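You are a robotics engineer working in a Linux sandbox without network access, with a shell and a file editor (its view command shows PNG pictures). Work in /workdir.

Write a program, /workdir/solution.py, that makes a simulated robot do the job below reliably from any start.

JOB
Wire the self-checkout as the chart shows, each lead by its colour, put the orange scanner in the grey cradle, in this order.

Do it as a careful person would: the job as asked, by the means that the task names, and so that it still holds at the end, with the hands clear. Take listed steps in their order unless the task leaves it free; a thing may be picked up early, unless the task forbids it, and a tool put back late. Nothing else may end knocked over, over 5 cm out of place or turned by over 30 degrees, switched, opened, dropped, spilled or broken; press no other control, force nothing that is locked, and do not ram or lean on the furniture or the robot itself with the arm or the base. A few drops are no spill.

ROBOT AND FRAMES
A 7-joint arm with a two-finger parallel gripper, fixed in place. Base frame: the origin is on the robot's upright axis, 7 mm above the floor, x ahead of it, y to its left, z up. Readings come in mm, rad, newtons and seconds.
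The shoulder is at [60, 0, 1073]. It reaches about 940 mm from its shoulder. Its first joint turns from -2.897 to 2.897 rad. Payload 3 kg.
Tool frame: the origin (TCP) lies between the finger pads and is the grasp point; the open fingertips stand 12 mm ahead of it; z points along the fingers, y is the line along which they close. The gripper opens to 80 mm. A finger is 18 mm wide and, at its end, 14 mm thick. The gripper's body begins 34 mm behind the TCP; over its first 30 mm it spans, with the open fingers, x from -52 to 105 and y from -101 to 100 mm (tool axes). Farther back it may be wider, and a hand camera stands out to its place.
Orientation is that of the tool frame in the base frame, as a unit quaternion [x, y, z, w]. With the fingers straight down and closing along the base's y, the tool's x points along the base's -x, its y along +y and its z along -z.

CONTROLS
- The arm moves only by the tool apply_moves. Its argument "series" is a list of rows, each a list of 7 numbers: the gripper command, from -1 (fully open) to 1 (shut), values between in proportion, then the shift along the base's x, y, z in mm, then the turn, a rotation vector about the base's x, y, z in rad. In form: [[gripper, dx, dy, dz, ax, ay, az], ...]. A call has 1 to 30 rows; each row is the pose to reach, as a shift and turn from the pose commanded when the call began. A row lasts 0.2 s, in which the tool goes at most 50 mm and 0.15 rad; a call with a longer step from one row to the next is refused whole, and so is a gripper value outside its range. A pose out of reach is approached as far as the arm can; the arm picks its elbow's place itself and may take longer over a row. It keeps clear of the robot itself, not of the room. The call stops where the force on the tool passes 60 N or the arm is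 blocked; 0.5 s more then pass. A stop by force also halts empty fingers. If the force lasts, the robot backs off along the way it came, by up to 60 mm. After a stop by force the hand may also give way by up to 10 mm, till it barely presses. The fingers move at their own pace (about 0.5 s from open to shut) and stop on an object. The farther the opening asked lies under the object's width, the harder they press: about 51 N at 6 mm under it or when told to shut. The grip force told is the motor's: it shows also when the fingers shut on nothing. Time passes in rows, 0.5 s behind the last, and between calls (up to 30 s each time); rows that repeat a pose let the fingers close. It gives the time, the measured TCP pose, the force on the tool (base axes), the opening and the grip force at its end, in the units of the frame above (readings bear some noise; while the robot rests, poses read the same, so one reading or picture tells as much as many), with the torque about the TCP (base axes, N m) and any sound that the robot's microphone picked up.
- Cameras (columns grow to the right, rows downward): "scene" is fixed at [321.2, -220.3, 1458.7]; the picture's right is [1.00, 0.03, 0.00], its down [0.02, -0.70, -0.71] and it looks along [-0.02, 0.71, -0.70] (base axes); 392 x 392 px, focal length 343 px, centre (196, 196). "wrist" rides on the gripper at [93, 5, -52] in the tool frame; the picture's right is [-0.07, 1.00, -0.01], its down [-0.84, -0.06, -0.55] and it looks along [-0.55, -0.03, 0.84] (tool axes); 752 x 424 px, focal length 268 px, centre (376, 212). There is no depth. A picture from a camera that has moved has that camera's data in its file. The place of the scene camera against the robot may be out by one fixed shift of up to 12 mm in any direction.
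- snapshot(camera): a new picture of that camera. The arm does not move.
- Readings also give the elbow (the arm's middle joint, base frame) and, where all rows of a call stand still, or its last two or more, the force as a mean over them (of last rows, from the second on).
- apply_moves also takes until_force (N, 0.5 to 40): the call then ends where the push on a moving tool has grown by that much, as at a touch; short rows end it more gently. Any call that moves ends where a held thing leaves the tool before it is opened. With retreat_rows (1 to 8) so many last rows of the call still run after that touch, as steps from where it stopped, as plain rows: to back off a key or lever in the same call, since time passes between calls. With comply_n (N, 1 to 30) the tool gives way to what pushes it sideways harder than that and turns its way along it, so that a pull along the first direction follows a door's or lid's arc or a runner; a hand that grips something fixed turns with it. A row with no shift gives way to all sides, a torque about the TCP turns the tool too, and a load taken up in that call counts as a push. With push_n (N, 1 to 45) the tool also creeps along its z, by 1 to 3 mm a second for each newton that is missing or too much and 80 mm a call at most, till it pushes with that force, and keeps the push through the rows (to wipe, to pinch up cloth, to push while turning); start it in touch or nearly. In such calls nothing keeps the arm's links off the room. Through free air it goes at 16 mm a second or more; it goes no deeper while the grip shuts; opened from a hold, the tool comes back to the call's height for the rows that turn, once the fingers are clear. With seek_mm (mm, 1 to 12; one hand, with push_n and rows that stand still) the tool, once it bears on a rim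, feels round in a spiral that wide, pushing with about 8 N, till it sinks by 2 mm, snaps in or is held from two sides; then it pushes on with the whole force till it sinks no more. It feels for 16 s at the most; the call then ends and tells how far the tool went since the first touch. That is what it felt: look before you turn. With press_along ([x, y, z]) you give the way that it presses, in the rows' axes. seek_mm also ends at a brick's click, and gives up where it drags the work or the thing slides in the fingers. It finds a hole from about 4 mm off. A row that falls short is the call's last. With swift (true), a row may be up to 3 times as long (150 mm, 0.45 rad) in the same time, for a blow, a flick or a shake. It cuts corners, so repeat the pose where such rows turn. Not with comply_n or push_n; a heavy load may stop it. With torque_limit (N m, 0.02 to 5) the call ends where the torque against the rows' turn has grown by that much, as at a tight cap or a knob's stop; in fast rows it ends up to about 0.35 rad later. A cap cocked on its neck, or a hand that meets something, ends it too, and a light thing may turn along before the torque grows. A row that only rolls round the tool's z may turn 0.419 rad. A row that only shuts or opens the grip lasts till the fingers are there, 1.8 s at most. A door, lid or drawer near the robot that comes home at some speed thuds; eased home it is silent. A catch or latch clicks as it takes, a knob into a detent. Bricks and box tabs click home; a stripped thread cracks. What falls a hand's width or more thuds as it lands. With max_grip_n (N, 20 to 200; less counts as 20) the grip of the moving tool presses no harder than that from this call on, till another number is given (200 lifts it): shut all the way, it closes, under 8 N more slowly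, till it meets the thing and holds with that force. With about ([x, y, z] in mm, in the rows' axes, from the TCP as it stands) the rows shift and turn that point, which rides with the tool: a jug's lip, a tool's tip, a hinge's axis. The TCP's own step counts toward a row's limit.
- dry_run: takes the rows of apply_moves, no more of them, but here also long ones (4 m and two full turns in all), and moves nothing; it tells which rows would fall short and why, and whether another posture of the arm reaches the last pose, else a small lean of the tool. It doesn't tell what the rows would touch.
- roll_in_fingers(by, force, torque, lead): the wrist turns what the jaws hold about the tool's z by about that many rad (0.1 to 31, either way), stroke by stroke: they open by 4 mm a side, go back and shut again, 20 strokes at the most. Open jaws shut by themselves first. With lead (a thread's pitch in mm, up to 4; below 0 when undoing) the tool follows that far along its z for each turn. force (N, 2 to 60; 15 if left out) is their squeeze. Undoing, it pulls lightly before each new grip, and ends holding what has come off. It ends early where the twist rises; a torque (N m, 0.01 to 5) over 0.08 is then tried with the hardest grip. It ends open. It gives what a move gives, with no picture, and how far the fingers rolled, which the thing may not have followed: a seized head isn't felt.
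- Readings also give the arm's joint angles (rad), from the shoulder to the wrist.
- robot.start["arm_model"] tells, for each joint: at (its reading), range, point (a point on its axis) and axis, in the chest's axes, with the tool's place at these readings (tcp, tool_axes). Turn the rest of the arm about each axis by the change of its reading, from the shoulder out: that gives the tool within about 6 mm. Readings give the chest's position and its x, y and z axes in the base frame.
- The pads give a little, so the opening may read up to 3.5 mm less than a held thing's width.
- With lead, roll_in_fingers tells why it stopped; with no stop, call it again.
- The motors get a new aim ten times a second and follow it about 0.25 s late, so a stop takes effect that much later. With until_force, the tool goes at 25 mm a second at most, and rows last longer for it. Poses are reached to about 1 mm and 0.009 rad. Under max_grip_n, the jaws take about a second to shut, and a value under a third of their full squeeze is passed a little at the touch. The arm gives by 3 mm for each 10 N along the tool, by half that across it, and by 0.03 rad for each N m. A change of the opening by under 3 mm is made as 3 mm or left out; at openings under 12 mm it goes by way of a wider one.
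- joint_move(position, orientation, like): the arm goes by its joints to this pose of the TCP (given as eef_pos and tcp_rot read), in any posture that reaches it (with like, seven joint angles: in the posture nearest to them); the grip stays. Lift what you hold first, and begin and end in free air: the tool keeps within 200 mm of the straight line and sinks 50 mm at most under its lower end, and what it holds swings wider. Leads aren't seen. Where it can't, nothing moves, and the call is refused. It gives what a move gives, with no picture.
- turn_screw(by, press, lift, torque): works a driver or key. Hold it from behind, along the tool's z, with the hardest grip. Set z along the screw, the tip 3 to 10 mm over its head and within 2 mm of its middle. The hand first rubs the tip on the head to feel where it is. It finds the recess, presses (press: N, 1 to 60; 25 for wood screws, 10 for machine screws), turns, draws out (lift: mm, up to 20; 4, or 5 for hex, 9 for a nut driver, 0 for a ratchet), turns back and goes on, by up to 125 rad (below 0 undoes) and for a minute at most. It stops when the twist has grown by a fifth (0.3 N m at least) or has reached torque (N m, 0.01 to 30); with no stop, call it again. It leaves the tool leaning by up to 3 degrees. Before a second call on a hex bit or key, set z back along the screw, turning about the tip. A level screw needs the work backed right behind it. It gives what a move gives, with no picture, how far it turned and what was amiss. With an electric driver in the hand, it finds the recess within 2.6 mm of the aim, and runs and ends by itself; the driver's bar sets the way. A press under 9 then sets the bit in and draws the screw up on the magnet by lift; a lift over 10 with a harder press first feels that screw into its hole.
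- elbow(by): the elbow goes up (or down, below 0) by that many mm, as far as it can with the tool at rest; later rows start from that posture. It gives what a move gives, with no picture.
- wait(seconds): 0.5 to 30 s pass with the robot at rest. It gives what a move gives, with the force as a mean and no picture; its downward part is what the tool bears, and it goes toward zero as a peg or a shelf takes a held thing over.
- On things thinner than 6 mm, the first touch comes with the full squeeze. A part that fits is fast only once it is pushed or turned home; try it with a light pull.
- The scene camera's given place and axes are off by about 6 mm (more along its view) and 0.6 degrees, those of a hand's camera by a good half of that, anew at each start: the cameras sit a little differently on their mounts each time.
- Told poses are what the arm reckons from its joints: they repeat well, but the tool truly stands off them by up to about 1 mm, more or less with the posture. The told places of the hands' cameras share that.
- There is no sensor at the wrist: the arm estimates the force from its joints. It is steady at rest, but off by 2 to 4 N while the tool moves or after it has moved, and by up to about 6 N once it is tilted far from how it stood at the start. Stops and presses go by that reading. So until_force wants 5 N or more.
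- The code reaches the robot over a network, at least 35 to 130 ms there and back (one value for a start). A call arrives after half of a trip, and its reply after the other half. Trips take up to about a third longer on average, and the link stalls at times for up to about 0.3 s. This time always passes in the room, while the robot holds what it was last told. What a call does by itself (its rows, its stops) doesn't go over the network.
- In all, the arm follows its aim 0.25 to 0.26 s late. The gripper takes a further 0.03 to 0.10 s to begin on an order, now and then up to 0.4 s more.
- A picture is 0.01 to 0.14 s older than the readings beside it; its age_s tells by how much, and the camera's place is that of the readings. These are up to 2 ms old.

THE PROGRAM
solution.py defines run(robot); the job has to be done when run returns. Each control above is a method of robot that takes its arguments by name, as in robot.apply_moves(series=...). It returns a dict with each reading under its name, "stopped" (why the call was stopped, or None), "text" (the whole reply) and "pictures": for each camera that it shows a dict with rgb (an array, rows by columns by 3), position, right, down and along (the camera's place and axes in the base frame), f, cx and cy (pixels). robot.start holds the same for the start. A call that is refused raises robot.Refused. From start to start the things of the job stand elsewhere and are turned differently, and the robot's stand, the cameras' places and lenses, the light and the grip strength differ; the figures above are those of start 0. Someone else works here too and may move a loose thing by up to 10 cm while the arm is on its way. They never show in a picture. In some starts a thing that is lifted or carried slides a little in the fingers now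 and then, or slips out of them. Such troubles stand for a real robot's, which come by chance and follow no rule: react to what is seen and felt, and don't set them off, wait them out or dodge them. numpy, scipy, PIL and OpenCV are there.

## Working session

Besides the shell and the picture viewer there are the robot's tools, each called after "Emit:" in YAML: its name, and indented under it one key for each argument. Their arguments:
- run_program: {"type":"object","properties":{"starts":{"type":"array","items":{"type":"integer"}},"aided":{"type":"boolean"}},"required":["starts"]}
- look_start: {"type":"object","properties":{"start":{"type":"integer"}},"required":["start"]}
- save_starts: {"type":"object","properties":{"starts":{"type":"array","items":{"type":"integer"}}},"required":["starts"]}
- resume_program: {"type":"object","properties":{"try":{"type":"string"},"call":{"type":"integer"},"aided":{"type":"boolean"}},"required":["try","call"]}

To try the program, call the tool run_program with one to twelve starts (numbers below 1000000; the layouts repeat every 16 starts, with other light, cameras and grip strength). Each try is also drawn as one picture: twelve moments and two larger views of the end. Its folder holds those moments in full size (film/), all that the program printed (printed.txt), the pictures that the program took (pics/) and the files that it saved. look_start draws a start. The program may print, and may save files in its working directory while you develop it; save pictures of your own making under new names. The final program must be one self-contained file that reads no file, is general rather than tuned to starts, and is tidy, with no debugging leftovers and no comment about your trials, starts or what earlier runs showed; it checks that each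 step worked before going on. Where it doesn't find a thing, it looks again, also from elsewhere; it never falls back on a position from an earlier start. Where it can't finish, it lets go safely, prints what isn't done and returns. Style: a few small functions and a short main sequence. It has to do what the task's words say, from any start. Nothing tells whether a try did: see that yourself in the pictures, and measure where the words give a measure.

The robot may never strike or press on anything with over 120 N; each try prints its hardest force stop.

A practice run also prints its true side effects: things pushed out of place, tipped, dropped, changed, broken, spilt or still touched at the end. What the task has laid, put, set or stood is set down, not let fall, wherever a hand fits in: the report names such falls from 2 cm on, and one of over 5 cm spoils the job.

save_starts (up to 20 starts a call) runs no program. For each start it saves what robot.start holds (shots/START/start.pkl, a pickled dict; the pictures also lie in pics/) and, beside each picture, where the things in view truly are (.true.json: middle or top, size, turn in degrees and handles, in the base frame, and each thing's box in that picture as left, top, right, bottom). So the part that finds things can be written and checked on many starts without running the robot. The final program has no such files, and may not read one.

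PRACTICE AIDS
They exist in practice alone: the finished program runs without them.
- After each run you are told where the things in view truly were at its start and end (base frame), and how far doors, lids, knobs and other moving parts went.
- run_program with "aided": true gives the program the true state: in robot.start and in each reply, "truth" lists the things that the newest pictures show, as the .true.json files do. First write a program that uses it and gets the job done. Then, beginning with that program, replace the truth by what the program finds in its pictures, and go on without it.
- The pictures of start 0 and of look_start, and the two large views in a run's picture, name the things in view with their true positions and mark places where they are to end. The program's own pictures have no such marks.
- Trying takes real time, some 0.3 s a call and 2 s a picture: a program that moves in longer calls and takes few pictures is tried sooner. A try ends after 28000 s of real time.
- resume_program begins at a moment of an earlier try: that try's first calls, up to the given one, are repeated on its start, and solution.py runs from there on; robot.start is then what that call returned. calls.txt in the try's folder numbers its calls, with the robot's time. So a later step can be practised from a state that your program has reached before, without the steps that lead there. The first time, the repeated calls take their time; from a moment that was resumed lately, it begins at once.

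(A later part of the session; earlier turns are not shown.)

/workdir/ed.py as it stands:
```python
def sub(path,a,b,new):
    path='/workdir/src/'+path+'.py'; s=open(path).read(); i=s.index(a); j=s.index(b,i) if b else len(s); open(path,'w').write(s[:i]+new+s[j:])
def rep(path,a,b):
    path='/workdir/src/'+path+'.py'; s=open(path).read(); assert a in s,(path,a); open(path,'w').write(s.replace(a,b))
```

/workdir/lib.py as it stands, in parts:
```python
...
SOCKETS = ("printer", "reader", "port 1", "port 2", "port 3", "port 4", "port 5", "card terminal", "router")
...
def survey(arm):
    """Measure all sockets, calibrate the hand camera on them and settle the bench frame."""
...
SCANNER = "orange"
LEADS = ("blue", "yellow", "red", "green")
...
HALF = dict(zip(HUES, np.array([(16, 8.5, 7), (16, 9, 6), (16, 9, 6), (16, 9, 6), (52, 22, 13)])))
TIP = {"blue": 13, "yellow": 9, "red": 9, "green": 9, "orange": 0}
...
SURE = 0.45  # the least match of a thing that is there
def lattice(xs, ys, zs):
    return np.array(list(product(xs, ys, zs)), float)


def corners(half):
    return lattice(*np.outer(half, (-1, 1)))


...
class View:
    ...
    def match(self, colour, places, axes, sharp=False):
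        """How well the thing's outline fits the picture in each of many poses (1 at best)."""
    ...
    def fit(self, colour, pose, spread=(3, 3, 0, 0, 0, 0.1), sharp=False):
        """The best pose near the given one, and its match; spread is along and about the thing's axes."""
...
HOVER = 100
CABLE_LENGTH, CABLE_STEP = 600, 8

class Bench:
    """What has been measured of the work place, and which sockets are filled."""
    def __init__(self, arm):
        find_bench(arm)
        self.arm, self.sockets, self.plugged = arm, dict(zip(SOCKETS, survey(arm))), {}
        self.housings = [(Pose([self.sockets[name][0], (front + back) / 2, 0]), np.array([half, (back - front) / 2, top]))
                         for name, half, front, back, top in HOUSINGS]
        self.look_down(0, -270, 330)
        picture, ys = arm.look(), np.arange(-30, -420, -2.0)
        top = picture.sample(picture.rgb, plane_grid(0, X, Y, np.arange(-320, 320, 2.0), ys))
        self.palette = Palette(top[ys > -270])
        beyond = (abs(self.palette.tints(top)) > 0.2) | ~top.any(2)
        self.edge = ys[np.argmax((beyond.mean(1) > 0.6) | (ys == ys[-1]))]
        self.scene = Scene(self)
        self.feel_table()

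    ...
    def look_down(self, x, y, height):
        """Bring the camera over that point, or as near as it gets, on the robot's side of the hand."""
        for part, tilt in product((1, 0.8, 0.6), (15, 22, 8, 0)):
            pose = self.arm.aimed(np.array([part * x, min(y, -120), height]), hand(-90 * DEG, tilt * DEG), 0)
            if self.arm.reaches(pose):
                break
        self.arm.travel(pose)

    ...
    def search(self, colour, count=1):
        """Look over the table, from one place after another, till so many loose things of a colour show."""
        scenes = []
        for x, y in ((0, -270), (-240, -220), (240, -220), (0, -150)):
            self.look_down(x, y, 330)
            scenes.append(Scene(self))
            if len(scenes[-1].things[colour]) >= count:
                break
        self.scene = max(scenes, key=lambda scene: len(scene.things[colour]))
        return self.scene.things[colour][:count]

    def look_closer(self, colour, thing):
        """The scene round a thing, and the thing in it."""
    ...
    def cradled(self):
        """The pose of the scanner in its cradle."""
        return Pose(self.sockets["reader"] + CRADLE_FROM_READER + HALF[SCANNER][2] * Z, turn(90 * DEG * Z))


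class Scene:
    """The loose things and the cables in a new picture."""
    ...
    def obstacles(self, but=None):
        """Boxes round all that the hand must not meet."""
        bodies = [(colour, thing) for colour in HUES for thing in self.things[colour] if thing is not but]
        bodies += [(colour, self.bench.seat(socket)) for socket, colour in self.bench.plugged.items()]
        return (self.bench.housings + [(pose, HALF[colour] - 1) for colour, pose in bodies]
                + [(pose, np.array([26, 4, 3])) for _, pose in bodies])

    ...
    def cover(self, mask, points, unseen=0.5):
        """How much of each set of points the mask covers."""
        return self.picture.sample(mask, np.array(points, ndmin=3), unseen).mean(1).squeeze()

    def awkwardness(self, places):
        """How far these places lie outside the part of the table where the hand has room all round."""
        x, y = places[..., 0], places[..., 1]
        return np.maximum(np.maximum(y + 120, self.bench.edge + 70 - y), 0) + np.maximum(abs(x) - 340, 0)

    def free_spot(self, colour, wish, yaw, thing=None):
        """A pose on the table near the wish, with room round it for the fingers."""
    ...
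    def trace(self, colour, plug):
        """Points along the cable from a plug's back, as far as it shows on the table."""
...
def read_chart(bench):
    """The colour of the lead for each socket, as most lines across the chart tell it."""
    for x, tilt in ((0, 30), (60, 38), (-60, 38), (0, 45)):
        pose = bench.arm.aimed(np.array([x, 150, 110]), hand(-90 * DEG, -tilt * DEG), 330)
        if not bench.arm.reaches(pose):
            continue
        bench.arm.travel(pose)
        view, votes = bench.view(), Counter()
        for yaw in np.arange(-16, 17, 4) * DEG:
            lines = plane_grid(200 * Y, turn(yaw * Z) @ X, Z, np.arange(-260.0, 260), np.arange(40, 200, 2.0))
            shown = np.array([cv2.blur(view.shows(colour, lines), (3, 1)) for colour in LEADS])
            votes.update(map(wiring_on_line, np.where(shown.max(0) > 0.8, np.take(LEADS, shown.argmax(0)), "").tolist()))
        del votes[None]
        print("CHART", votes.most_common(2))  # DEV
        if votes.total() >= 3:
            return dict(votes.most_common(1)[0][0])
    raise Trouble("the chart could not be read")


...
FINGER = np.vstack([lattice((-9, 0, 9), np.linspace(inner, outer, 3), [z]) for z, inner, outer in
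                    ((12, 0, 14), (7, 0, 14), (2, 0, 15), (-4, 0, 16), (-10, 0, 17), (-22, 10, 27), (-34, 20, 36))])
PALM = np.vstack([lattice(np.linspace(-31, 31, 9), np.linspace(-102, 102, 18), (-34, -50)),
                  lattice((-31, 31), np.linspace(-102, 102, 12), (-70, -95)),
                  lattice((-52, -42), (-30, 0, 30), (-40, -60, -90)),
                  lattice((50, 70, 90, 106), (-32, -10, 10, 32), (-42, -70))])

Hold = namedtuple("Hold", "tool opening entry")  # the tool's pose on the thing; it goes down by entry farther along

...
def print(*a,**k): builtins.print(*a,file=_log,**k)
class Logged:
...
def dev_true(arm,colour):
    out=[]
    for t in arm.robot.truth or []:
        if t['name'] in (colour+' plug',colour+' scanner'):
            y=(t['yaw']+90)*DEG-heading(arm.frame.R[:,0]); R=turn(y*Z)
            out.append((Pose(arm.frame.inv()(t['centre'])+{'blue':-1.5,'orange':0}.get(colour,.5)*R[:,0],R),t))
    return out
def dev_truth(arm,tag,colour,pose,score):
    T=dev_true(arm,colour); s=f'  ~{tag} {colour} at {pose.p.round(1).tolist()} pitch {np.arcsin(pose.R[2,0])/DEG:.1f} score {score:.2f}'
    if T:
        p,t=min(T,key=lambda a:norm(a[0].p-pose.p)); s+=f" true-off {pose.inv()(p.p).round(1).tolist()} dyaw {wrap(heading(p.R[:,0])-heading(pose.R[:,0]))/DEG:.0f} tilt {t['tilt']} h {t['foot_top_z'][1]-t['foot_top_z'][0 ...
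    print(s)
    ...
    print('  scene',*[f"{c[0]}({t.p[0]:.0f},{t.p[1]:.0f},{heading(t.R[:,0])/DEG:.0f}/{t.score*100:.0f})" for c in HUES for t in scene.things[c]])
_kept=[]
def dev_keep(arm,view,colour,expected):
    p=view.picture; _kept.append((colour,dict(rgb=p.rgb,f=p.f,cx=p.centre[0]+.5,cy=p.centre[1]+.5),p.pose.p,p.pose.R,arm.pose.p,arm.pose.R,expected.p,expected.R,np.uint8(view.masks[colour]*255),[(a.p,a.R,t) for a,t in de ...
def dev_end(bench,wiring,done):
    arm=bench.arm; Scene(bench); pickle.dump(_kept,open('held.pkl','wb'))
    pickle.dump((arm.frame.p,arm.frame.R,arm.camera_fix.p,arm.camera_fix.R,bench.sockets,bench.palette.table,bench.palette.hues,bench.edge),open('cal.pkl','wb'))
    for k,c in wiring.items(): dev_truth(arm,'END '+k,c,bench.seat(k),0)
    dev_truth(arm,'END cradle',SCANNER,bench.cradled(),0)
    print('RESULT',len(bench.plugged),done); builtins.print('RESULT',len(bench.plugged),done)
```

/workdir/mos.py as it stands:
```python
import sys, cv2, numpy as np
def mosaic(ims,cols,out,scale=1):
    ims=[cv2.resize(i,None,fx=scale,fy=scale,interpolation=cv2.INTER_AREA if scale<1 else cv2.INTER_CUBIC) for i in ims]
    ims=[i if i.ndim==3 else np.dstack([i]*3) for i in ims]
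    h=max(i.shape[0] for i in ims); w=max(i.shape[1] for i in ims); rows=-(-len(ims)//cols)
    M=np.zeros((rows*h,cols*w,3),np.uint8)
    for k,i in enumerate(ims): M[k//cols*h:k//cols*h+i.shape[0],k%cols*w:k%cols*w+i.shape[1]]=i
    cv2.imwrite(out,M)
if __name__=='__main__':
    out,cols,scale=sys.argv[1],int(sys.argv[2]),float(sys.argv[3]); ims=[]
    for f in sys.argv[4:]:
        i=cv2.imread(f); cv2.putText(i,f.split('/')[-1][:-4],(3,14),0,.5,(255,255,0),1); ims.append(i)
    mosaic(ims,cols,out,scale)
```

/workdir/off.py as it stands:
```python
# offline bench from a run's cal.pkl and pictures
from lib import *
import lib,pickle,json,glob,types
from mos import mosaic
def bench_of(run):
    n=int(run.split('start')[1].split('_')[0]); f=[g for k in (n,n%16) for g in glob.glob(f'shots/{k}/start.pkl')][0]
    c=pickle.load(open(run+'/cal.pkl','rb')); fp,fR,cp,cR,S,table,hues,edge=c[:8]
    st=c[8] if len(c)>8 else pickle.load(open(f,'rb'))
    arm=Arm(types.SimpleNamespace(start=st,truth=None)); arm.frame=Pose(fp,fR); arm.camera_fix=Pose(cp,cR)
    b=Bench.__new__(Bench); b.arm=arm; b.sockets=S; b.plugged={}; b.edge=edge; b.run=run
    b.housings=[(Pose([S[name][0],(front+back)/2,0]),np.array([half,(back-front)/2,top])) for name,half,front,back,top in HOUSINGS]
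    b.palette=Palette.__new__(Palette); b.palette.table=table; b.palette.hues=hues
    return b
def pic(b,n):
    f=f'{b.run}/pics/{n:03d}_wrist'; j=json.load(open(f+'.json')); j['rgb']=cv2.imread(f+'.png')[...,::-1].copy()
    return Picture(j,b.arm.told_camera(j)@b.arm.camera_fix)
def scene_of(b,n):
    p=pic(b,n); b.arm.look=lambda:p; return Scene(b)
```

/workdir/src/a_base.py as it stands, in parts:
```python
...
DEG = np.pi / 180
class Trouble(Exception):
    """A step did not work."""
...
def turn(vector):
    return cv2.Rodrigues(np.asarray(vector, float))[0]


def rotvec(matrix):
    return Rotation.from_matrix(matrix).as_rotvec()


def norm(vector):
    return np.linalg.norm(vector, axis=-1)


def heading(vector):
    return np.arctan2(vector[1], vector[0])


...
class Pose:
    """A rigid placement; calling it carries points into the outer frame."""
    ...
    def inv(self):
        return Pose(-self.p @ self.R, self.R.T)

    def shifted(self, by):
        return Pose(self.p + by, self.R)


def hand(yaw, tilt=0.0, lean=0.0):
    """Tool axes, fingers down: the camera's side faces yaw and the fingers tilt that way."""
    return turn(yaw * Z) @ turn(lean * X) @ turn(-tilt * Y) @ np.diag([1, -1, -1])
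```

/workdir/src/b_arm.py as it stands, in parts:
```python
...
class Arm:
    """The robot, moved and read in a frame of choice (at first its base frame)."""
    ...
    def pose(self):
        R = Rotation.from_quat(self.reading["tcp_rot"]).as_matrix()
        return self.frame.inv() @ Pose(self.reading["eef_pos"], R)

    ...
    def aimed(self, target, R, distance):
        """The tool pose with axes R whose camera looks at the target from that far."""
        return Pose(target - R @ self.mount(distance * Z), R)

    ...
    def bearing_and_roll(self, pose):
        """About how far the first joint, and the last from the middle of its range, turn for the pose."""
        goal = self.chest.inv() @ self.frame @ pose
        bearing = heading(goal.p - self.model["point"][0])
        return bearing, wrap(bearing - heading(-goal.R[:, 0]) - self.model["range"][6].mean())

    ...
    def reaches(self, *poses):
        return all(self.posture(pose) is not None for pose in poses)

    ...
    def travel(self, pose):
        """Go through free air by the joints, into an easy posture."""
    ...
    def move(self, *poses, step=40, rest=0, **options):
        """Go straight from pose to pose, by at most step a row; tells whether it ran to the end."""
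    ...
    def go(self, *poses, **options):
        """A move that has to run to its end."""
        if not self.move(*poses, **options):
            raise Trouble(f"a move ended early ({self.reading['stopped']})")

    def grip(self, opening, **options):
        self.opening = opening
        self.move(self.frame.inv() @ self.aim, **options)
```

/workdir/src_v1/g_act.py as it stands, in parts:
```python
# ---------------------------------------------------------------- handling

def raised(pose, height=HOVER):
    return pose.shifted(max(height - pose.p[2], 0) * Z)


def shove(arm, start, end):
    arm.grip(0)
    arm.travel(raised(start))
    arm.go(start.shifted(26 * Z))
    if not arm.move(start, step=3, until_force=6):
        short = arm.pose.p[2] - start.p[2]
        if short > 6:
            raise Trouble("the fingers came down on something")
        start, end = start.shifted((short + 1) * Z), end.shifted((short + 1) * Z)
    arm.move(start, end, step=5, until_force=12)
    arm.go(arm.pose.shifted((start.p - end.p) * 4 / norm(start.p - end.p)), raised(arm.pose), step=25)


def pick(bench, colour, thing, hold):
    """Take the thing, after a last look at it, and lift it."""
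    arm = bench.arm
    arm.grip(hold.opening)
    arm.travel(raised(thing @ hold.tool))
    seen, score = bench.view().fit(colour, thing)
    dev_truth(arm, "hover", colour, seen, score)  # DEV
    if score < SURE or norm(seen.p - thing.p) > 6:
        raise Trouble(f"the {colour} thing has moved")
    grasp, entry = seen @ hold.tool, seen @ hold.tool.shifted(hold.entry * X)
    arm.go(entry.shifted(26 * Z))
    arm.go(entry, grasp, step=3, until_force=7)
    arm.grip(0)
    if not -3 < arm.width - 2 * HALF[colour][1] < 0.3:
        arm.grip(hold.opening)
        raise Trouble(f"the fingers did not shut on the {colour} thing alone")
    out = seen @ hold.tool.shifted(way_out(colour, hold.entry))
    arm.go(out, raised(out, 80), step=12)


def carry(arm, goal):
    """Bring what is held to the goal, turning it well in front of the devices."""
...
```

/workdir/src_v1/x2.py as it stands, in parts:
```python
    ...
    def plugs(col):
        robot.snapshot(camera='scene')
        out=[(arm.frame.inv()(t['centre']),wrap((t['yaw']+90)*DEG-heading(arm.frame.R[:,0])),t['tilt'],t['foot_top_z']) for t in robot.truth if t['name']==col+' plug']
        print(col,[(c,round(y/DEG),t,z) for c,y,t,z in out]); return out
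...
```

View /workdir/v/a.png

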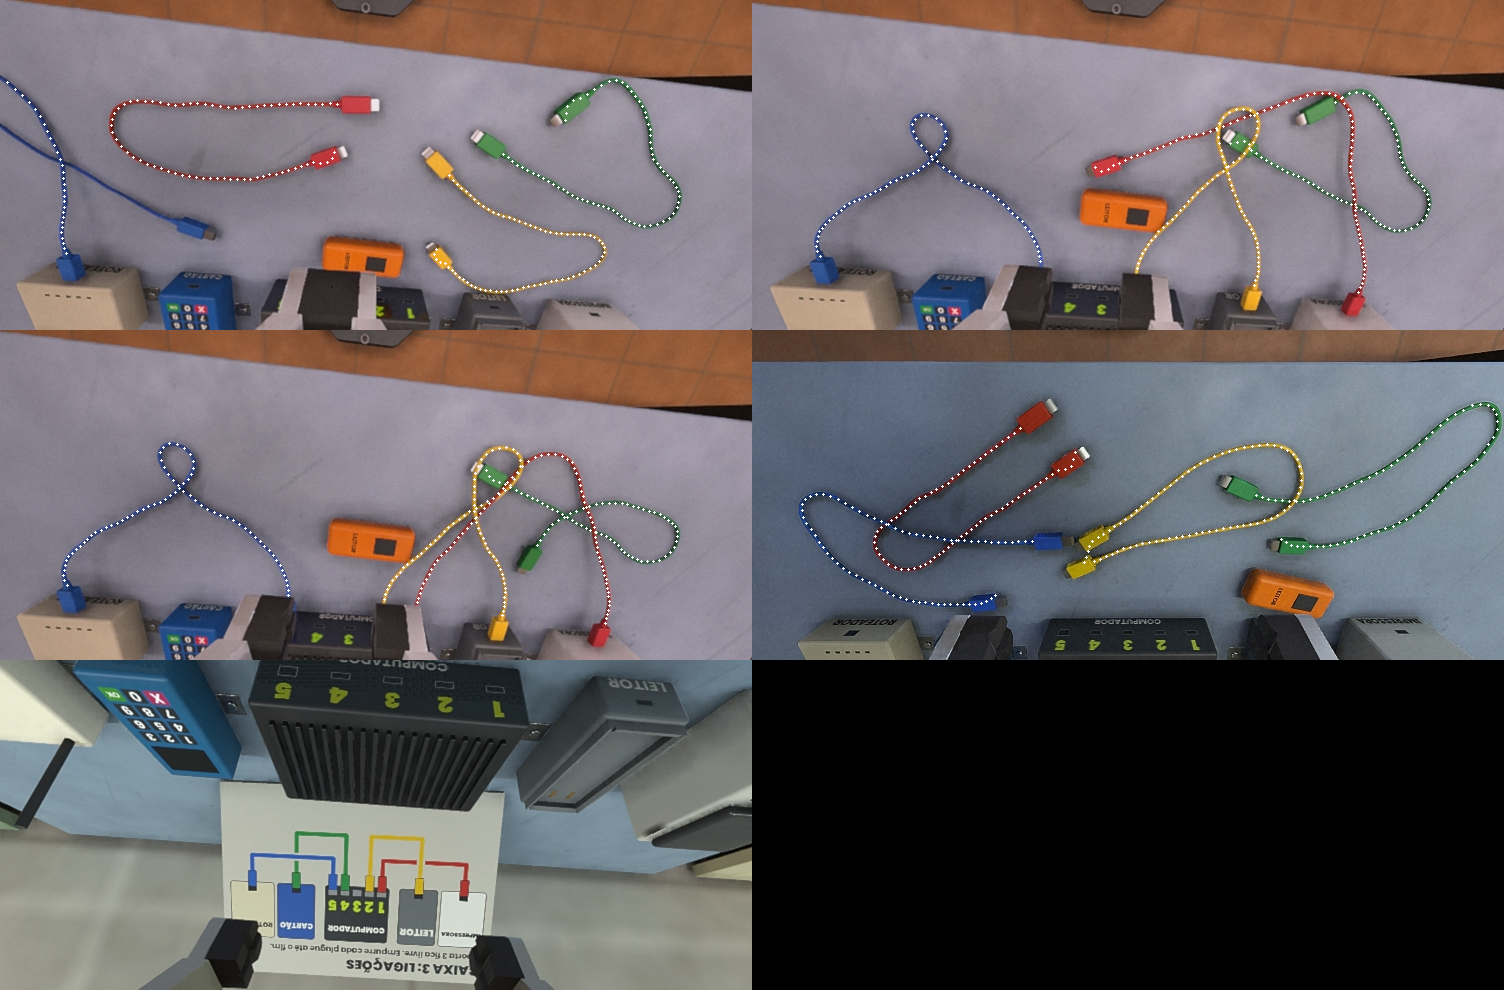

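```bash
cd /workdir && python3 - <<'E'
from ed import *
rep('e_bench','= 600, 8','= 530, 8')
rep('e_bench','((0, -270), (-240, -220), (240, -220), (0, -150))','((0, -220), (-250, -220), (250, -220))')
sub('f_plan','Hold = namedtuple',None,'''PINCH = 20  # the opening round a cable

# The tool's pose on a thing. The fingers go down by entry farther along it, comb other cables
# aside, shut, and draw it along its length by each of draws, out from under those cables.
Hold = namedtuple("Hold", "tool opening entry draws")


def fingers(opening):
    right = FINGER + opening / 2 * Y
    return np.vstack([right, right * [1, -1, 1]])


def tips_at(place, height, R):
    """The tool's pose over the place, with the fingers' lowest point at that height."""
    return Pose([place[0], place[1], height - (FINGER @ R.T)[:, 2].min()], R)


def fits(poses, opening, boxes, margin=2):
    """Whether the hand keeps clear of the boxes in all these poses."""
    points = np.vstack([pose(np.vstack([fingers(opening), PALM])) for pose in poses])
    return all((abs(pose.inv()(points)) - half).max(1).min() > margin for pose, half in boxes)


def way_down(pose):
    return [pose.shifted(up * Z) for up in (0, 10, 20, 45, 80)]


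def workable(arm, *poses):
    """Whether the arm can go down to each pose, and from one to the other without unwinding its wrist."""
    return (all(abs(arm.bearing_and_roll(pose)[1]) < 158 * DEG for pose in poses)
            and abs(arm.swing(poses[0], poses[-1])) < 215 * DEG
            and arm.reaches(*(pose.shifted(up * Z) for pose in poses for up in (0, 85))))


def finger_places(scene, colour, thing):
    """Yields cost, place along the thing, the tips' height and the rest of a hold, by the cables that lie there."""
    length, width, _ = HALF[colour]
    clutter, others, nose = scene.clutter(colour, thing), scene.clutter(colour), length + TIP[colour] + 4

    @cache
    def beside(along, opening):
        ys = np.linspace(width + 2, opening / 2 + 15, 9)
        return scene.cover(clutter, thing(lattice(along + np.linspace(-11, 11, 12), np.r_[ys, -ys], [0])))

    @cache
    def across(rear, front):
        top = lattice(np.linspace(rear, front, 30), np.linspace(3 - width, width - 3, 7), [HALF[colour][2]])
        return scene.cover(others, thing(top), 0)

    if colour == SCANNER:
        alongs, heights, slacks, entries = (-10, 0, -22), (12.5,), (8, 4), (0, -15, 15, -30, 30, -45, 45, -60, 70)
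    else:
        alongs, heights, slacks, entries = (-3, -8, 1), (1.2, 4.7), (6, 3), (0, -12, 12, -24, 24)
    for along, height, slack, entry in product(alongs, heights, slacks, entries):
        opening, down = 2 * (width + slack), along + entry
        cost = (beside(down, opening) + 0.3 * beside(along, opening)) * (400 if height < 4 else 70)
        cost += 400 * across(down - 11, down + 11) + 7 * abs(entry) / length
        cost += 3 * alongs.index(along) + 12 * heights.index(height) + 4 * slacks.index(slack)
        draws = [along - nose] * bool(down < nose and across(down, nose))
        draws += [along + length] * bool(colour == SCANNER and down > -length and across(-length, down))
        yield cost + 10 * len(draws), along, height, (opening, entry, draws)


def hand_turns(arm, colour, thing, goal):
    """Yields cost and the tool's axes on the thing, where the arm reaches it here and at the goal."""
    tilts = [(0, tilt) for tilt in (0, 10, 18, 28)] + [(180, -tilt) for tilt in (0, 10, 18) if colour != SCANNER]
    for side, tilt in tilts:
        tool = Pose(10 * Z - 4 * X, hand(side * DEG, tilt * DEG))
        if workable(arm, thing @ tool, goal @ tool):
            yield 0.4 * abs(abs(tilt) - 10) + abs(arm.swing(thing @ tool, goal @ tool)) / (8 * DEG), tool.R


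def plan_hold(scene, colour, thing, goal, limit):
    """The best way to hold the thing so that it can be brought to the goal, or None."""
    boxes, (_, width, half_height) = scene.obstacles(thing), HALF[colour]
    places = [place for place in finger_places(scene, colour, thing) if place[0] < limit]
    options = product(hand_turns(scene.bench.arm, colour, thing, goal), places)
    for (_, R), (cost, along, height, rest) in sorted(options, key=lambda pair: pair[0][0] + pair[1][0]):
        hold = Hold(tips_at([along, 0], height - half_height, R), *rest)
        here = way_down(thing @ hold.tool.shifted(hold.entry * X))
        here += [pose for draw in [0, *hold.draws] for pose in way_down(thing @ hold.tool.shifted(draw * X))]
        if fits(here, hold.opening, boxes, 3) and fits([goal @ hold.tool], 2 * width + 5, boxes, 1):
            print("HOLD", colour, round(cost), along, height, *rest, "side", round(R[0, 0]), "tilt", round(np.arccos(-R[2, 2]) / DEG))  # DEV
            return hold
    return None


def pinches(scene, colour, cable):
    """Yields cost, length of cable from its start, and pose, for places where the fingers can take the cable."""
    clutter, others, ys = scene.clutter(), scene.clutter(colour), np.linspace(9, PINCH / 2 + 15, 7)
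    for at, skew in product(range(3, len(cable) - 2, 2), (0, -25, 25)):
        spot = Pose(cable[at], turn((heading(cable[at - 2] - cable[at + 2]) + skew * DEG) * Z))
        crowd = (scene.cover(clutter, spot(lattice(np.linspace(-11, 11, 8), np.r_[ys, -ys], [0])))
                 + scene.cover(others, spot(lattice(np.linspace(-20, 20, 16), (-6, 0, 6), [0]))))
        yield 500 * crowd + 1.2 * at + 0.2 * abs(skew), at * CABLE_STEP, spot


def pulls(scene, colour, plug, pinched):
    """Shifts of a pinched place on the cable, those first that bring the plug best into the open."""
    shifts = np.array([turn(way * DEG * Z) @ X * far for way in range(0, 360, 15) for far in (50, 80, 120, 170, 230, 300)])
    ends = pinched + shifts
    towed = ends + (plug - ends) * np.minimum(norm(plug - pinched) / norm(plug - ends), 1)[:, None]
    room, clutter = lattice(*[np.linspace(-40, 40, 21)] * 2, [0]), scene.clutter(colour) + 0.3 * scene.clutter()
    cost = sum(scene.awkwardness(places) + 300 * scene.cover(clutter, places[:, None] + room)
               + np.maximum(40 - norm(places - plug), 0) for places in (towed, (towed + plug + shifts) / 2))
    order = np.argsort(cost + 0.15 * norm(shifts))
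    return shifts[order][ends[order, 1] > scene.bench.edge + 30]


def plan_drag(scene, colour, cable, plug, chance):
    """Where the fingers take the cable and where they leave it, to tow its plug into the open."""
    bench, boxes = scene.bench, scene.obstacles()
    anchors = [bench.seat(socket)(-25 * X) for socket, lead in bench.plugged.items() if lead == colour]
    for cost, length, spot in sorted(pinches(scene, colour, cable), key=lambda way: way[0] + chance.uniform(0, 6)):
        slack = CABLE_LENGTH - length - norm(plug - cable[0]) - 20
        for tilt, side in product((0, 15, -15, 28, -28), (0, np.pi)):
            R = hand(heading(spot.R[:, 0]) + side, tilt * DEG)
            start = tips_at(spot.p - 9 * R[:, 2], 0.5, R)
            if tilt < -20 or not (fits(way_down(start), PINCH, boxes, 3) and workable(bench.arm, start)):
                continue
            for shift in pulls(scene, colour, plug, spot.p):
                end = start.shifted(shift)
                if (all(norm(end.p - anchor) < slack for anchor in anchors) and fits(way_down(end), PINCH, boxes)
                        and fits([start.shifted(shift / 2)], 5, bench.housings) and workable(bench.arm, start, end)):
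                    print("DRAG", colour, round(cost), "s", length, spot.p[:2].round(), shift[:2].round(), "tilt", tilt)  # DEV
                    return start, end
    raise Trouble(f"there is no room for the hand at the {colour} lead")


def shoves(scene, scanner):
    """Yields cost, point of contact, outward normal there and the shift, for ways to push the scanner into the open."""
    length, width, _ = HALF[SCANNER]
    contacts = [(15 * abs(part), [part * length, side * width, 0], side * Y) for side in (-1, 1) for part in (0, -0.9, 0.9)]
    contacts += [(10, [end * length, 0, 0], end * X) for end in (-1, 1)]
    body = scanner(lattice(np.linspace(-length, length, 7), (3 - width, 0, width - 3), [0]))
    room = scanner(lattice(np.linspace(-length, length, 20), np.linspace(-width - 25, width + 25, 20), [0]))
    clutter, boxes = scene.clutter(SCANNER), scene.obstacles(scanner)
    for (cost, contact, normal), veer, far in product(contacts, (0, -18, 18, -35, 35), (45, 70, 100)):
        shift = turn(veer * DEG * Z) @ scanner.R @ -normal * far
        swept = np.vstack([body + part * shift for part in (0.25, 0.5, 0.75, 1, 1.25)])
        cost += scene.awkwardness(scanner(contact) + shift) + 200 * (swept[:, 1].min() < scene.bench.edge)
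        cost += 0.1 * far + 0.2 * abs(veer) + 150 * scene.cover(clutter, room + shift)
        cost += 15 * sum((abs(pose.inv()(swept)) < half).all(1).any() for pose, half in boxes + scene.bench.housings)
        yield cost, scanner(contact), scanner.R @ normal, shift


def plan_shove(scene, scanner, chance):
    """Where the shut fingers begin and end a push that frees the scanner."""
    bench, boxes = scene.bench, scene.obstacles(scanner)
    yaws = [heading(scanner.R[:, 0]) + quarter * 90 * DEG for quarter in (1, 3, 0, 2)] + [90 * DEG, -90 * DEG]
    for cost, contact, normal, shift in sorted(shoves(scene, scanner), key=lambda way: way[0] + chance.uniform(0, 10)):
        for tilt, yaw in product((0, 15, 25, 35), yaws):
            start = tips_at(contact, 8, hand(yaw, tilt * DEG))
            tips = start(fingers(0))
            start = start.shifted((2.5 - ((tips[tips[:, 2] < 2 * HALF[SCANNER][2]] - contact) @ normal).min()) * normal)
            path = [start.shifted(part * shift) for part in (0, 0.3, 0.6, 1)]
            if fits(way_down(start), 0, boxes) and fits(path, 0, bench.housings) and workable(bench.arm, start, path[-1]):
                print("SHOVE", round(cost), scanner.inv()(contact), shift, "yaw", round(yaw / DEG), "tilt", tilt)  # DEV
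                return start, path[-1]
    raise Trouble("there is no room for the hand at the scanner")


''')
rep('f_plan','(0, 15, -15, 28, -28), (0, np.pi)','(0, 15, -15, 28), (0, np.pi)'); rep('f_plan','if tilt < -20 or not','if not')
open('src/g_act.py','w').write('''# ---------------------------------------------------------------- handling

def raised(pose, height=HOVER):
    return pose.shifted(max(height - pose.p[2], 0) * Z)


def lower(arm, pose, allowed):
    """Go down to the pose by feel; the fingers may bear on something up to so far above it."""
    arm.go(pose.shifted(26 * Z))
    if not arm.move(pose, step=3, until_force=7) and arm.pose.p[2] - pose.p[2] > allowed:
        raise Trouble("the fingers came down on something")


def let_go(arm, opening):
    arm.grip(opening)
    arm.go(arm.pose.shifted(30 * Z), raised(arm.pose.shifted(40 * Z)), step=20)


def shove(arm, start, end):
    arm.grip(0)
    arm.travel(raised(start))
    lower(arm, start, 6)
    arm.move(arm.pose.shifted(end.p - start.p), step=5, until_force=12)
    arm.go(arm.pose.shifted((start.p - end.p) * 4 / norm(start.p - end.p)), raised(arm.pose), step=25)


def drag(arm, start, end):
    """Pinch a cable, lift it over what lies about, and lay it down elsewhere."""
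    arm.grip(PINCH)
    arm.travel(raised(start))
    lower(arm, start, 2.5)
    arm.grip(0)
    if not 1 < arm.width < 7:
        arm.grip(PINCH)
        raise Trouble("the fingers did not shut on the cable alone")
    shift = end.p - start.p
    lift = (20 + 0.2 * norm(shift)) * Z
    if not arm.move(start.shifted(0.3 * shift + lift), end.shifted(lift), step=5, until_force=12):
        raise Trouble("the lead is caught")
    arm.move(end.shifted(3 * Z), step=5, until_force=7)
    let_go(arm, PINCH)


def grasp(arm, colour, thing, hold):
    """From above the thing, go down and shut the fingers on it."""
    lower(arm, thing @ hold.tool.shifted(hold.entry * X), 1.5)
    if hold.entry:
        arm.go(thing @ hold.tool, step=3, until_force=8)
    arm.grip(0)
    if not -3 < arm.width - 2 * HALF[colour][1] < 0.3:
        arm.grip(hold.opening)
        raise Trouble(f"the fingers did not shut on the {colour} thing alone")


def pick(bench, colour, thing, hold):
    """Take the thing, after a last look at it, and lift it a little."""
    arm = bench.arm
    arm.grip(hold.opening)
    arm.travel(raised(thing @ hold.tool))
    view = bench.view()
    seen, score = view.fit(colour, thing)
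    dev_truth(arm, "hover", colour, seen, score)  # DEV
    dev_keep(arm, view, "hover", colour, seen)  # DEV
    if score < SURE or norm(seen.p - thing.p) > 6:
        raise Trouble(f"the {colour} thing is no longer where it was seen")
    grasp(arm, colour, seen, hold)
    for draw in hold.draws:
        arm.move(seen @ hold.tool.shifted(draw * X + 3 * Z), step=5, until_force=10)
    arm.go(arm.pose.shifted(45 * Z), step=12)


def carry(arm, goal, height):
    """Bring what is held to the goal at that height, turning it late and in front of the devices."""
    start = arm.pose
    first, last = (np.array([pose.p[0], min(pose.p[1], -85), height]) for pose in (start, goal))
    swing = arm.swing(start, goal)
    tilt = rotvec((turn(swing * Z) @ start.R).T @ goal.R)
    path = [Pose(first + gone * (last - first), turn(turned * swing * Z) @ start.R @ turn(gone * tilt))
            for gone, turned in ((0, 0), (0.5, 0.25), (0.85, 0.6), (1, 1))]
    if not arm.move(*path, goal, step=20):
        if arm.reading["stopped"]:
            raise Trouble(f"the carrying was {arm.reading['stopped']}")
        arm.travel(goal)
    if arm.width < 8:
        raise Trouble("the thing has slipped out")


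def held_now(bench, colour, tool):
    """The tool's pose on the held thing as the camera now sees it; the thing may have slid in the fingers."""
    arm, view = bench.arm, bench.view()
    expected = arm.pose @ tool.inv()
    seen, score = view.fit(colour, expected, (3, 0.6, 3, 0.01, 0.15, 0.01), sharp=True)
    dev_truth(arm, "expected", colour, expected, 0)  # DEV
    dev_truth(arm, "held", colour, seen, score)  # DEV
    dev_keep(arm, view, "held", colour, expected)  # DEV
    if score < SURE:
        raise Trouble(f"the {colour} thing sits badly in the fingers")
    slid = expected.inv() @ seen
    pitch = rotvec(slid.R) * Y
    return Pose(slid.p * [1, 0, 1], turn(pitch)).inv() @ tool if norm(slid.p) > 2 or norm(pitch) > 4 * DEG else tool


def set_down(arm, place):
    """Lower what is held till it stands, about where the tool is at the place, and let it go."""
    arm.go(place.shifted(18 * Z), step=20)
    arm.move(place.shifted(-6 * Z), step=2, until_force=6)
    print("SETDOWN", arm.pose.p - place.p)  # DEV
    let_go(arm, arm.width + 10)


def free_hand(bench, colour):
    """After trouble: put down what is still held and lift the hand."""
    arm = bench.arm
    if arm.opening == 0 and arm.width > 8:
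        spot = bench.scene.free_spot(colour, arm.pose.p[:2] * [0.8, 0] + [0, -130], heading(arm.pose.R[:, 0]))
        place = tips_at(spot.p, HALF[colour][2], arm.pose.R)
        arm.move(raised(arm.pose, 70), raised(place, max(arm.pose.p[2], 70)), step=20)
        set_down(arm, place)
    elif arm.opening == 0 and arm.width > 1:
        arm.grip(PINCH)
    arm.move(raised(arm.pose), step=20)


# ---------------------------------------------------------------- the leads

def push_home(arm, colour, home):
    """Push the held plug in, feeling for the socket if it meets the rim; tells whether it snapped."""
    snaps = arm.heard["snap"]
    arm.move(home, step=1.5, until_force=9)
    if home.p[1] - arm.pose.p[1] > TIP[colour] - 3:
        arm.move(arm.pose, rest=3, push_n=12, seek_mm=4, press_along=(arm.frame.R @ Y).tolist())
        home = Pose(arm.pose.p + (home.p[1] - arm.pose.p[1]) * Y, home.R)
    for beyond, force in ((5, 25), (9, 40), (12, 40)):
        if arm.heard["snap"] == snaps and home.p[1] - arm.pose.p[1] < TIP[colour] - 1.5:
            arm.move(home.shifted(beyond * Y), step=1.5, until_force=force)
    arm.move(arm.pose)
    print("PUSH", arm.pose.p - home.p, arm.heard["snap"] - snaps)  # DEV
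    return arm.heard["snap"] > snaps


def plug_in(bench, colour, tool, socket):
    arm, seat = bench.arm, bench.seat(socket)
    carry(arm, (seat @ tool).shifted(30 * Z - 40 * Y), 125)
    for _ in range(2):
        tool = held_now(bench, colour, tool)
        home = seat @ tool
        if not fits([home], 2 * HALF[colour][1], bench.housings, -1):
            break
        ready = home.shifted(-(TIP[colour] + 3) * Y)
        arm.go(ready.shifted(14 * Z - 4 * Y), step=20)
        arm.go(ready, step=4, until_force=8)
        if push_home(arm, colour, home):
            bench.plugged[socket] = colour
            let_go(arm, 2 * HALF[colour][1] + 5)
            return
        arm.move(arm.pose.shifted(-20 * Y), arm.pose.shifted(20 * Z - 35 * Y), step=5)
    raise Trouble(f"the {colour} plug did not snap into the {socket}")


def plugs_in_turn(bench, plugs, sockets):
    """Pairs of plug and socket that keep the lead from crossing itself; a plug at the table's edge comes first."""
    left = sum(plug.R[:, 1] for plug in plugs)
    if len(plugs) == 1:
        sockets = sorted(sockets, key=lambda socket: norm(bench.sockets[socket] - plugs[0].p))
    pairs = zip(sorted(plugs, key=lambda plug: -plug.p @ left), sockets)
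    return sorted(pairs, key=lambda pair: (min(pair[0].p[1] - bench.edge, 45), -pair[0].p[1]))


def fetch_lost_plug(bench, colour, socket, chance):
    """Follow the cable from its plugged end as far as it lies on the table, and tow the rest in."""
    bench.look_down(bench.sockets[socket][0], -220, 330)
    scene = Scene(bench)
    cable = scene.trace(colour, bench.seat(socket))[::-1]
    if len(cable) < 8:
        raise Trouble(f"the loose end of the {colour} lead is not found")
    onward = -Y if cable[0, 1] < bench.edge + 25 else (cable[0] - cable[1]) / CABLE_STEP
    plug = cable[0] + onward * (CABLE_LENGTH + 20 - len(cable) * CABLE_STEP)
    print("FETCH", len(cable), plug)  # DEV
    drag(bench.arm, *plan_drag(scene, colour, cable, plug, chance))


def wire_step(bench, colour, sockets, limit, chance):
    """Plug in one end of a lead or, where neither can be taken as it lies, tow one into the open."""
    empty = [socket for socket in sockets if socket not in bench.plugged]
    pairs = plugs_in_turn(bench, bench.search(colour, len(empty)), empty)
    for scanner in bench.scene.things[SCANNER]:
        if scanner(corners(HALF[SCANNER]))[:, 1].max() > -60:
            return move_scanner(bench, scanner, bench.scene.free_spot(SCANNER, [0, bench.edge], 0, scanner), limit, chance)
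    if not pairs:
        if len(empty) == len(sockets):
            raise Trouble(f"the {colour} lead is not found")
        return fetch_lost_plug(bench, colour, next(socket for socket in sockets if socket not in empty), chance)
    stuck = []
    for plug, socket in pairs:
        print("NEXT", colour, plug.p, round(heading(plug.R[:, 0]) / DEG), socket, "t", bench.arm.reading["t"])  # DEV
        scene, plug = bench.look_closer(colour, plug)
        if hold := plan_hold(scene, colour, plug, bench.seat(socket), limit):
            pick(bench, colour, plug, hold)
            return plug_in(bench, colour, hold.tool, socket)
        stuck.append((scene, colour, scene.trace(colour, plug), plug.p))
    drag(bench.arm, *plan_drag(*stuck[0], chance))


def check_plugs(bench):
    """Look at the filled sockets, and strike out those whose plug is not there."""
    for x in (-270, 0, 270):
        bench.look_down(x, -120, 200)
        view = bench.view()
        for socket, colour in list(bench.plugged.items()):
            seat = bench.seat(socket)
            if abs(seat.p[0] - x) < 135:
                seen, score = view.fit(colour, seat, (3, 1, 0, 0, 0, 0.03))
                dev_truth(bench.arm, "check " + socket + str((seen.p - seat.p).round(1)), colour, seat, score)  # DEV
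                if score < 0.3:
                    del bench.plugged[socket]


# ---------------------------------------------------------------- the scanner

def move_scanner(bench, scanner, goal, limit, chance):
    """Lay the scanner at the goal or, where it can't be taken as it lies, push it into the open."""
    arm = bench.arm
    scene, scanner = bench.look_closer(SCANNER, scanner)
    for scanner.R in sorted([scanner.R, scanner.R @ turn(np.pi * Z)], key=lambda R: -R[:, 0] @ goal.R[:, 0]):
        if hold := plan_hold(scene, SCANNER, scanner, goal, limit):
            pick(bench, SCANNER, scanner, hold)
            over = raised((goal @ hold.tool).shifted(25 * Z), 75)
            carry(arm, over.shifted(min(-90 - over.p[1], 0) * Y), 75)
            place = goal @ held_now(bench, SCANNER, hold.tool)
            arm.go(place.shifted(25 * Z + (arm.pose.p - place.p) * Y), place.shifted(25 * Z), step=20)
            return set_down(arm, place)
    shove(arm, *plan_shove(scene, scanner, chance))


def scanner_is_cradled(bench):
    goal = bench.cradled()
    bench.arm.travel(bench.arm.aimed(goal.p, hand(90 * DEG, 35 * DEG), 200))
    seen, score = bench.view().fit(SCANNER, goal)
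    dev_truth(bench.arm, "cradled", SCANNER, seen, score)  # DEV
    print("CRADLE", seen.p - goal.p, score)  # DEV
    return score > SURE and norm(seen.p - goal.p) < 6


def scanner_step(bench, limit, chance):
    """Bring the scanner nearer to its cradle; tells whether it lies there."""
    leaning = bench.cradled() @ Pose(1.5 * Z, turn(4 * DEG * X))  # keeps the hand off the printer
    for scanner in bench.search(SCANNER):
        move_scanner(bench, scanner, leaning, limit, chance)
    return scanner_is_cradled(bench)


# ---------------------------------------------------------------- the job

def undone(bench, wiring):
    """The leads that are still to be plugged in, from right to left, and then the scanner."""
    leads = [colour for socket, colour in reversed(wiring.items()) if socket.startswith("port")]
    return [colour for colour in leads if list(bench.plugged.values()).count(colour) < 2] + [SCANNER] * (not bench.scanner_in)


def work(bench, wiring):
    """Do step after step, checking each, till all is done or has been tried too often."""
    tries, failures, chance = Counter(), 0, np.random.default_rng(0)
    while todo := [colour for colour in undone(bench, wiring) if tries[colour] < 9]:
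        colour = todo[0]
        limit = 0 if failures % 3 == 2 else 35 + 8 * tries[colour]
        tries[colour] += 1
        try:
            if colour == SCANNER:
                bench.scanner_in = scanner_step(bench, limit, chance)
            else:
                wire_step(bench, colour, [socket for socket in wiring if wiring[socket] == colour], limit, chance)
            failures = 0
        except Trouble as trouble:
            print("Trying again:", trouble)
            failures += 1
            free_hand(bench, colour)
        if bench.arm.heard.pop("pop", 0) or colour != SCANNER and bench.plugged == wiring:
            check_plugs(bench)


def run(robot):
    robot = Logged(robot)  # DEV
    arm = Arm(robot)
    robot.arm = arm  # DEV
    try:
        bench = Bench(arm)
        dev_cal(bench)  # DEV
        wiring = read_chart(bench)
        work(bench, wiring)
        bench.look_down(0, -220, 330)
        dev_end(bench, wiring, bench.scanner_in)  # DEV
        for colour in undone(bench, wiring):
            print("Not done:", "the scanner is not in its cradle" if colour == SCANNER else f"the {colour} lead is not plugged in")
    except Trouble as trouble:
        print("Not done:", trouble)
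        let_go(arm, 80)
''')
rep('e_bench','self.sockets, self.plugged = arm, dict(zip(SOCKETS, survey(arm))), {}','self.sockets = arm, dict(zip(SOCKETS, survey(arm)))\n        self.plugged, self.scanner_in = {}, False')
rep('e_bench','''tell it."""\n''','''tell it."""\n    bench.arm.grip(80)\n''')
sub('dev_log','_kept=[]',None,'''_kept=[]
def dev_keep(arm,view,tag,colour,expected):
    _kept.append((tag,arm.robot.n,colour,arm.pose.p,arm.pose.R,expected.p,expected.R,[(a.p,a.R,t) for a,t in dev_true(arm,colour)])); pickle.dump(_kept,open('kept.pkl','wb'))
def dev_cal(bench):
    arm=bench.arm; pickle.dump((arm.frame.p,arm.frame.R,arm.camera_fix.p,arm.camera_fix.R,bench.sockets,bench.palette.table,bench.palette.hues,bench.edge,dict(arm.robot.start)),open('cal.pkl','wb'))
def dev_end(bench,wiring,done):
    arm=bench.arm; Scene(bench)
    for k,c in wiring.items(): dev_truth(arm,'END '+k,c,bench.seat(k),0)
    dev_truth(arm,'END cradle',SCANNER,bench.cradled(),0)
    print('RESULT',len(bench.plugged),done,arm.reading['t']); builtins.print('RESULT',len(bench.plugged),done)
''')
E
./mk
cat > sm <<'E'
#!/usr/bin/env python3
# compact story of runs
import sys,re
for run in sys.argv[1:]:
    out=[];n=0
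    for l in open(run+'/log.txt'):
        m=re.match(r' +#(\d+)',l); n=int(m[1]) if m else n
        if m:
            for k in ('pop','thud','crack'):
                if k in l: out.append('<'+k+'>')
            f=re.search(r'passed its limit at (\d+)',l)
            if f: out.append(f'<STOP {f[1]}N #{n}>')
            if 'out of reach' in l: out.append('<reach>')
        elif re.match(r'NEXT|HOLD|SHOVE|PUSH|Trying|CRADLE|RESULT|SETDOWN|DRAG|FETCH|ROLL|Not done| +REFUSED',l):
            l=re.sub(r'np.float64\((.*?)\)',r'\1',l.strip())
            if not l.startswith('CRADLE'): l=re.sub(r'-?\d+\.\d*',lambda m:str(round(float(m[0]))),l)
            l=re.sub(r' +',' ',l).replace('[ ','[').replace(' ]',']').replace('Trying again: ',f'!#{n} ').replace(' []','').replace('side 1 tilt ','A').replace('side -1 tilt ','B').replace('the ','').replace('card ','')
            l=re.sub(r'^HOLD \w+','H',l); l=re.sub(r' [67]\](.*) t \d+',r']\1',l); l=l.replace('NEXT',f'#{n}')
            if l.startswith('PUSH'): l='ok' if l.endswith('1') else l
            out.append(l[:64])
    print(run.split('/')[-1],' | '.join(out))
E
cat > t6.py <<'E'
from off import *
import time
b=bench_of('runs/012_start39'); s=scene_of(b,30 if glob.glob(b.run+'/pics/030_w*') else 31 if glob.glob(b.run+'/pics/031_w*') else min(int(f.split('/')[-1][:3]) for f in glob.glob(b.run+'/pics/03*_w*')))
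ch=np.random.default_rng(0)
for c in LEADS:
  for p in s.things[c]:
    t=time.time(); plan_drag(s,c,s.trace(c,p),p.p,ch); plan_hold(s,c,p,b.seat('port 3'),35); print(p.p,round(time.time()-t,1))
plan_shove(s,s.things[SCANNER][0],ch)
g=b.cradled()@Pose(1.5*Z,turn(4*DEG*X))
for t in (0,10,18,28):
    print(t,[fits([g@tips_at([a,0],-.5,hand(0,t*DEG))],49,b.housings,1) for a in (-10,0,-22)])
E
python3 t6.py
```

```text
  scene b(92,-117,-179/87) b(183,-30,-178/81) y(58,-80,25/82) y(41,-119,30/81) r(92,-255,-147/93) r(63,-208,-148/90) g(-125,-181,-23/94) g(-195,-110,-2/88) o(-199,-47,166/84)
DRAG blue 6 s 40 [ 153. -114.] [ 199. -115.] tilt 0
HOLD blue 0 -3 1.2 29.0 0 [] side -1 tilt 10
[  91.79 -117.3     7.  ] 0.2
DRAG blue 23 s 152 [343. -71.] [ 115. -199.] tilt 15
[182.76 -29.55   7.  ] 0.7
DRAG yellow 8 s 56 [ -11. -110.] [ -44. -164.] tilt 0
[ 57.8  -80.47   6.  ] 0.6
DRAG yellow 4 s 24 [   4. -142.] [ -31. -116.] tilt 0
HOLD yellow 27 -8 4.7 24.0 0 [] side 1 tilt 10
[  40.65 -119.37    6.  ] 0.3
DRAG red 4 s 24 [ 130. -230.] [77. 21.] tilt 0
HOLD red 0 -3 1.2 30.0 0 [] side -1 tilt 10
[  92.49 -254.57    6.  ] 0.2
DRAG red 4 s 24 [ 101. -184.] [69. 40.] tilt 0
HOLD red 10 -3 1.2 30.0 0 [np.float64(-32.0)] side -1 tilt 10
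[  62.7  -208.13    6.  ] 0.2
DRAG green 13 s 88 [-230. -175.] [-116.  -31.] tilt 0
HOLD green 0 -3 1.2 30.0 0 [] side 1 tilt 10
[-125.2  -180.65    6.  ] 0.2
DRAG green 4 s 24 [-241. -108.] [-77. -21.] tilt 0
HOLD green 0 -3 1.2 30.0 0 [] side 1 tilt 10
[-195.16 -109.77    6.  ] 0.2
SHOVE 41 [-46.8 -22.    0. ] [-53.06 -84.76   0.  ] yaw 436 tilt 15
0 [False, False, True]
10 [True, False, True]
18 [True, True, True]
28 [True, False, True]
```

```bash
cd /workdir && python3 - <<'E'
from ed import *
rep('f_plan','scene.awkwardness(places) + 300 *','scene.awkwardness(places) + 200 *')
rep('f_plan','cost + 0.15 * norm(shifts))','cost + 0.25 * norm(shifts) + 0.4 * scene.awkwardness(ends))')
E
./mk; python3 t6.py | grep DRAG | head -3
```

```text
DRAG blue 6 s 40 [ 153. -114.] [ 48. -13.] tilt 0
DRAG blue 23 s 152 [343. -71.] [  -0. -170.] tilt 15
DRAG yellow 8 s 56 [ -11. -110.] [ -60. -104.] tilt 0
```

Emit:
run_program:
  starts: [39,34,37]
  aided: true

```text
start 39: the program ran to its end; ended at 505 s after 309 calls; force stops 0; side effects: none; picture: runs/013_start39/film.png
truly, at the start (base frame, mm): red lead middle [531.0, 265.0, 736.0]; red plug middle [379.0, 273.0, 739.0], turned 77.0 degrees; red plug middle [391.0, 326.0, 739.0], turned 77.0 degrees; yellow lead middle [321.0, 468.0, 736.0]; yellow plug middle [437.0, 404.0, 739.0], turned -105.0 degrees; yellow plug middle [477.0, 419.0, 739.0], turned -110.0 degrees; green lead middle [162.0, 600.0, 736.0]; green plug middle [280.0, 482.0, 739.0], turned -160.0 degrees; green plug middle [282.0, 581.0, 739.0], turned -138.0 degrees; blue lead middle [616.0, 245.0, 737.0]; blue plug middle [476.0, 370.0, 740.0], turned 47.0 degrees; blue plug middle [602.0, 364.0, 740.0], turned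 50.0 degrees; orange scanner middle [326.0, 627.0, 746.0], turned 30.0 degrees; grey cradle top [406.0, 705.0, 779.0], turned -46.0 degrees
truly, at the end (base frame, mm): red lead middle [242.0, 564.0, 744.0]; red plug middle [246.0, 754.0, 763.0], turned -46.0 degrees; red plug middle [430.0, 562.0, 763.0], turned -46.0 degrees; yellow lead middle [339.0, 321.0, 736.0]; yellow plug middle [450.0, 410.0, 739.0], turned -47.0 degrees; yellow plug middle [446.0, 433.0, 739.0], turned -43.0 degrees; green lead middle [459.0, 362.0, 746.0]; green plug middle [513.0, 475.0, 763.0], turned -45.0 degrees; green plug middle [622.0, 361.0, 763.0], turned -50.0 degrees; blue lead middle [535.0, 257.0, 744.0]; blue plug middle [542.0, 448.0, 763.0], turned -46.0 degrees; blue plug middle [725.0, 257.0, 763.0], turned -46.0 degrees; orange scanner middle [406.0, 706.0, 792.0], turned 134.0 degrees; grey cradle top [406.0, 705.0, 779.0], turned -46.0 degrees
RESULT 6 True

start 34: the program ran to its end; ended at 438 s after 260 calls; force stops 0; side effects: none; picture: runs/013_start34/film.png
truly, at the start (base frame, mm): red lead middle [594.0, 131.0, 743.0]; red plug middle [481.0, 135.0, 747.0], turned 103.0 degrees; red plug middle [448.0, 231.0, 747.0], turned 51.0 degrees; yellow lead middle [237.0, 549.0, 744.0]; yellow plug middle [342.0, 424.0, 747.0], turned -131.0 degrees; yellow plug middle [322.0, 462.0, 747.0], turned -99.0 degrees; green lead middle [246.0, 370.0, 744.0]; green plug middle [352.0, 243.0, 747.0], turned -165.0 degrees; green plug middle [311.0, 271.0, 747.0], turned -132.0 degrees; blue lead middle [614.0, 162.0, 745.0]; blue plug middle [518.0, 212.0, 748.0], turned 9.0 degrees; blue plug middle [508.0, 306.0, 748.0], turned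 46.0 degrees; orange scanner middle [428.0, 347.0, 754.0], turned -10.0 degrees; grey cradle top [393.0, 634.0, 787.0], turned -40.0 degrees
truly, at the end (base frame, mm): red lead middle [241.0, 479.0, 754.0]; red plug middle [229.0, 664.0, 771.0], turned -40.0 degrees; red plug middle [433.0, 495.0, 771.0], turned -40.0 degrees; yellow lead middle [303.0, 414.0, 751.0]; yellow plug middle [464.0, 469.0, 771.0], turned -40.0 degrees; yellow plug middle [341.0, 571.0, 771.0], turned -38.0 degrees; green lead middle [522.0, 327.0, 757.0]; green plug middle [526.0, 418.0, 771.0], turned 140.0 degrees; green plug middle [649.0, 316.0, 770.0], turned -40.0 degrees; blue lead middle [573.0, 205.0, 751.0]; blue plug middle [558.0, 394.0, 771.0], turned -39.0 degrees; blue plug middle [761.0, 225.0, 770.0], turned -41.0 degrees; orange scanner middle [394.0, 633.0, 800.0], turned 140.0 degrees; grey cradle top [393.0, 634.0, 787.0], turned -40.0 degrees; wiring chart middle [693.0, 653.0, 865.0], turned -36.0 degrees
RESULT 8 True

start 37: the program ran to its end; ended at 585 s after 336 calls; force stops 0; side effects: none; picture: runs/013_start37/film.png
truly, at the start (base frame, mm): red lead middle [569.0, 180.0, 742.0]; red plug middle [468.0, 289.0, 745.0], turned 24.0 degrees; red plug middle [495.0, 313.0, 745.0], turned 42.0 degrees; yellow lead middle [254.0, 651.0, 742.0]; yellow plug middle [347.0, 516.0, 745.0], turned -134.0 degrees; yellow plug middle [384.0, 586.0, 745.0], turned -126.0 degrees; green lead middle [221.0, 574.0, 742.0]; green plug middle [260.0, 423.0, 745.0], turned -169.0 degrees; green plug middle [319.0, 463.0, 745.0], turned -158.0 degrees; blue lead middle [610.0, 314.0, 742.0]; blue plug middle [491.0, 428.0, 746.0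], turned 41.0 degrees; blue plug middle [536.0, 436.0, 746.0], turned 40.0 degrees; orange scanner middle [402.0, 344.0, 752.0], turned 148.0 degrees; grey cradle top [470.0, 699.0, 785.0], turned -45.0 degrees
truly, at the end (base frame, mm): red lead middle [308.0, 555.0, 751.0]; red plug middle [310.0, 745.0, 769.0], turned -45.0 degrees; red plug middle [496.0, 556.0, 769.0], turned -46.0 degrees; yellow lead middle [364.0, 482.0, 750.0]; yellow plug middle [524.0, 528.0, 769.0], turned -45.0 degrees; yellow plug middle [412.0, 642.0, 769.0], turned -45.0 degrees; green lead middle [551.0, 296.0, 753.0]; green plug middle [693.0, 356.0, 769.0], turned -44.0 degrees; green plug middle [580.0, 471.0, 769.0], turned -45.0 degrees; blue lead middle [616.0, 243.0, 749.0]; blue plug middle [610.0, 443.0, 769.0], turned -43.0 degrees; blue plug middle [796.0, 255.0, 769.0], turned -46.0 degrees; orange scanner middle [472.0, 698.0, 798.0], turned 134.0 degrees; grey cradle top [470.0, 699.0, 785.0], turned -45.0 degrees
RESULT 8 True
```

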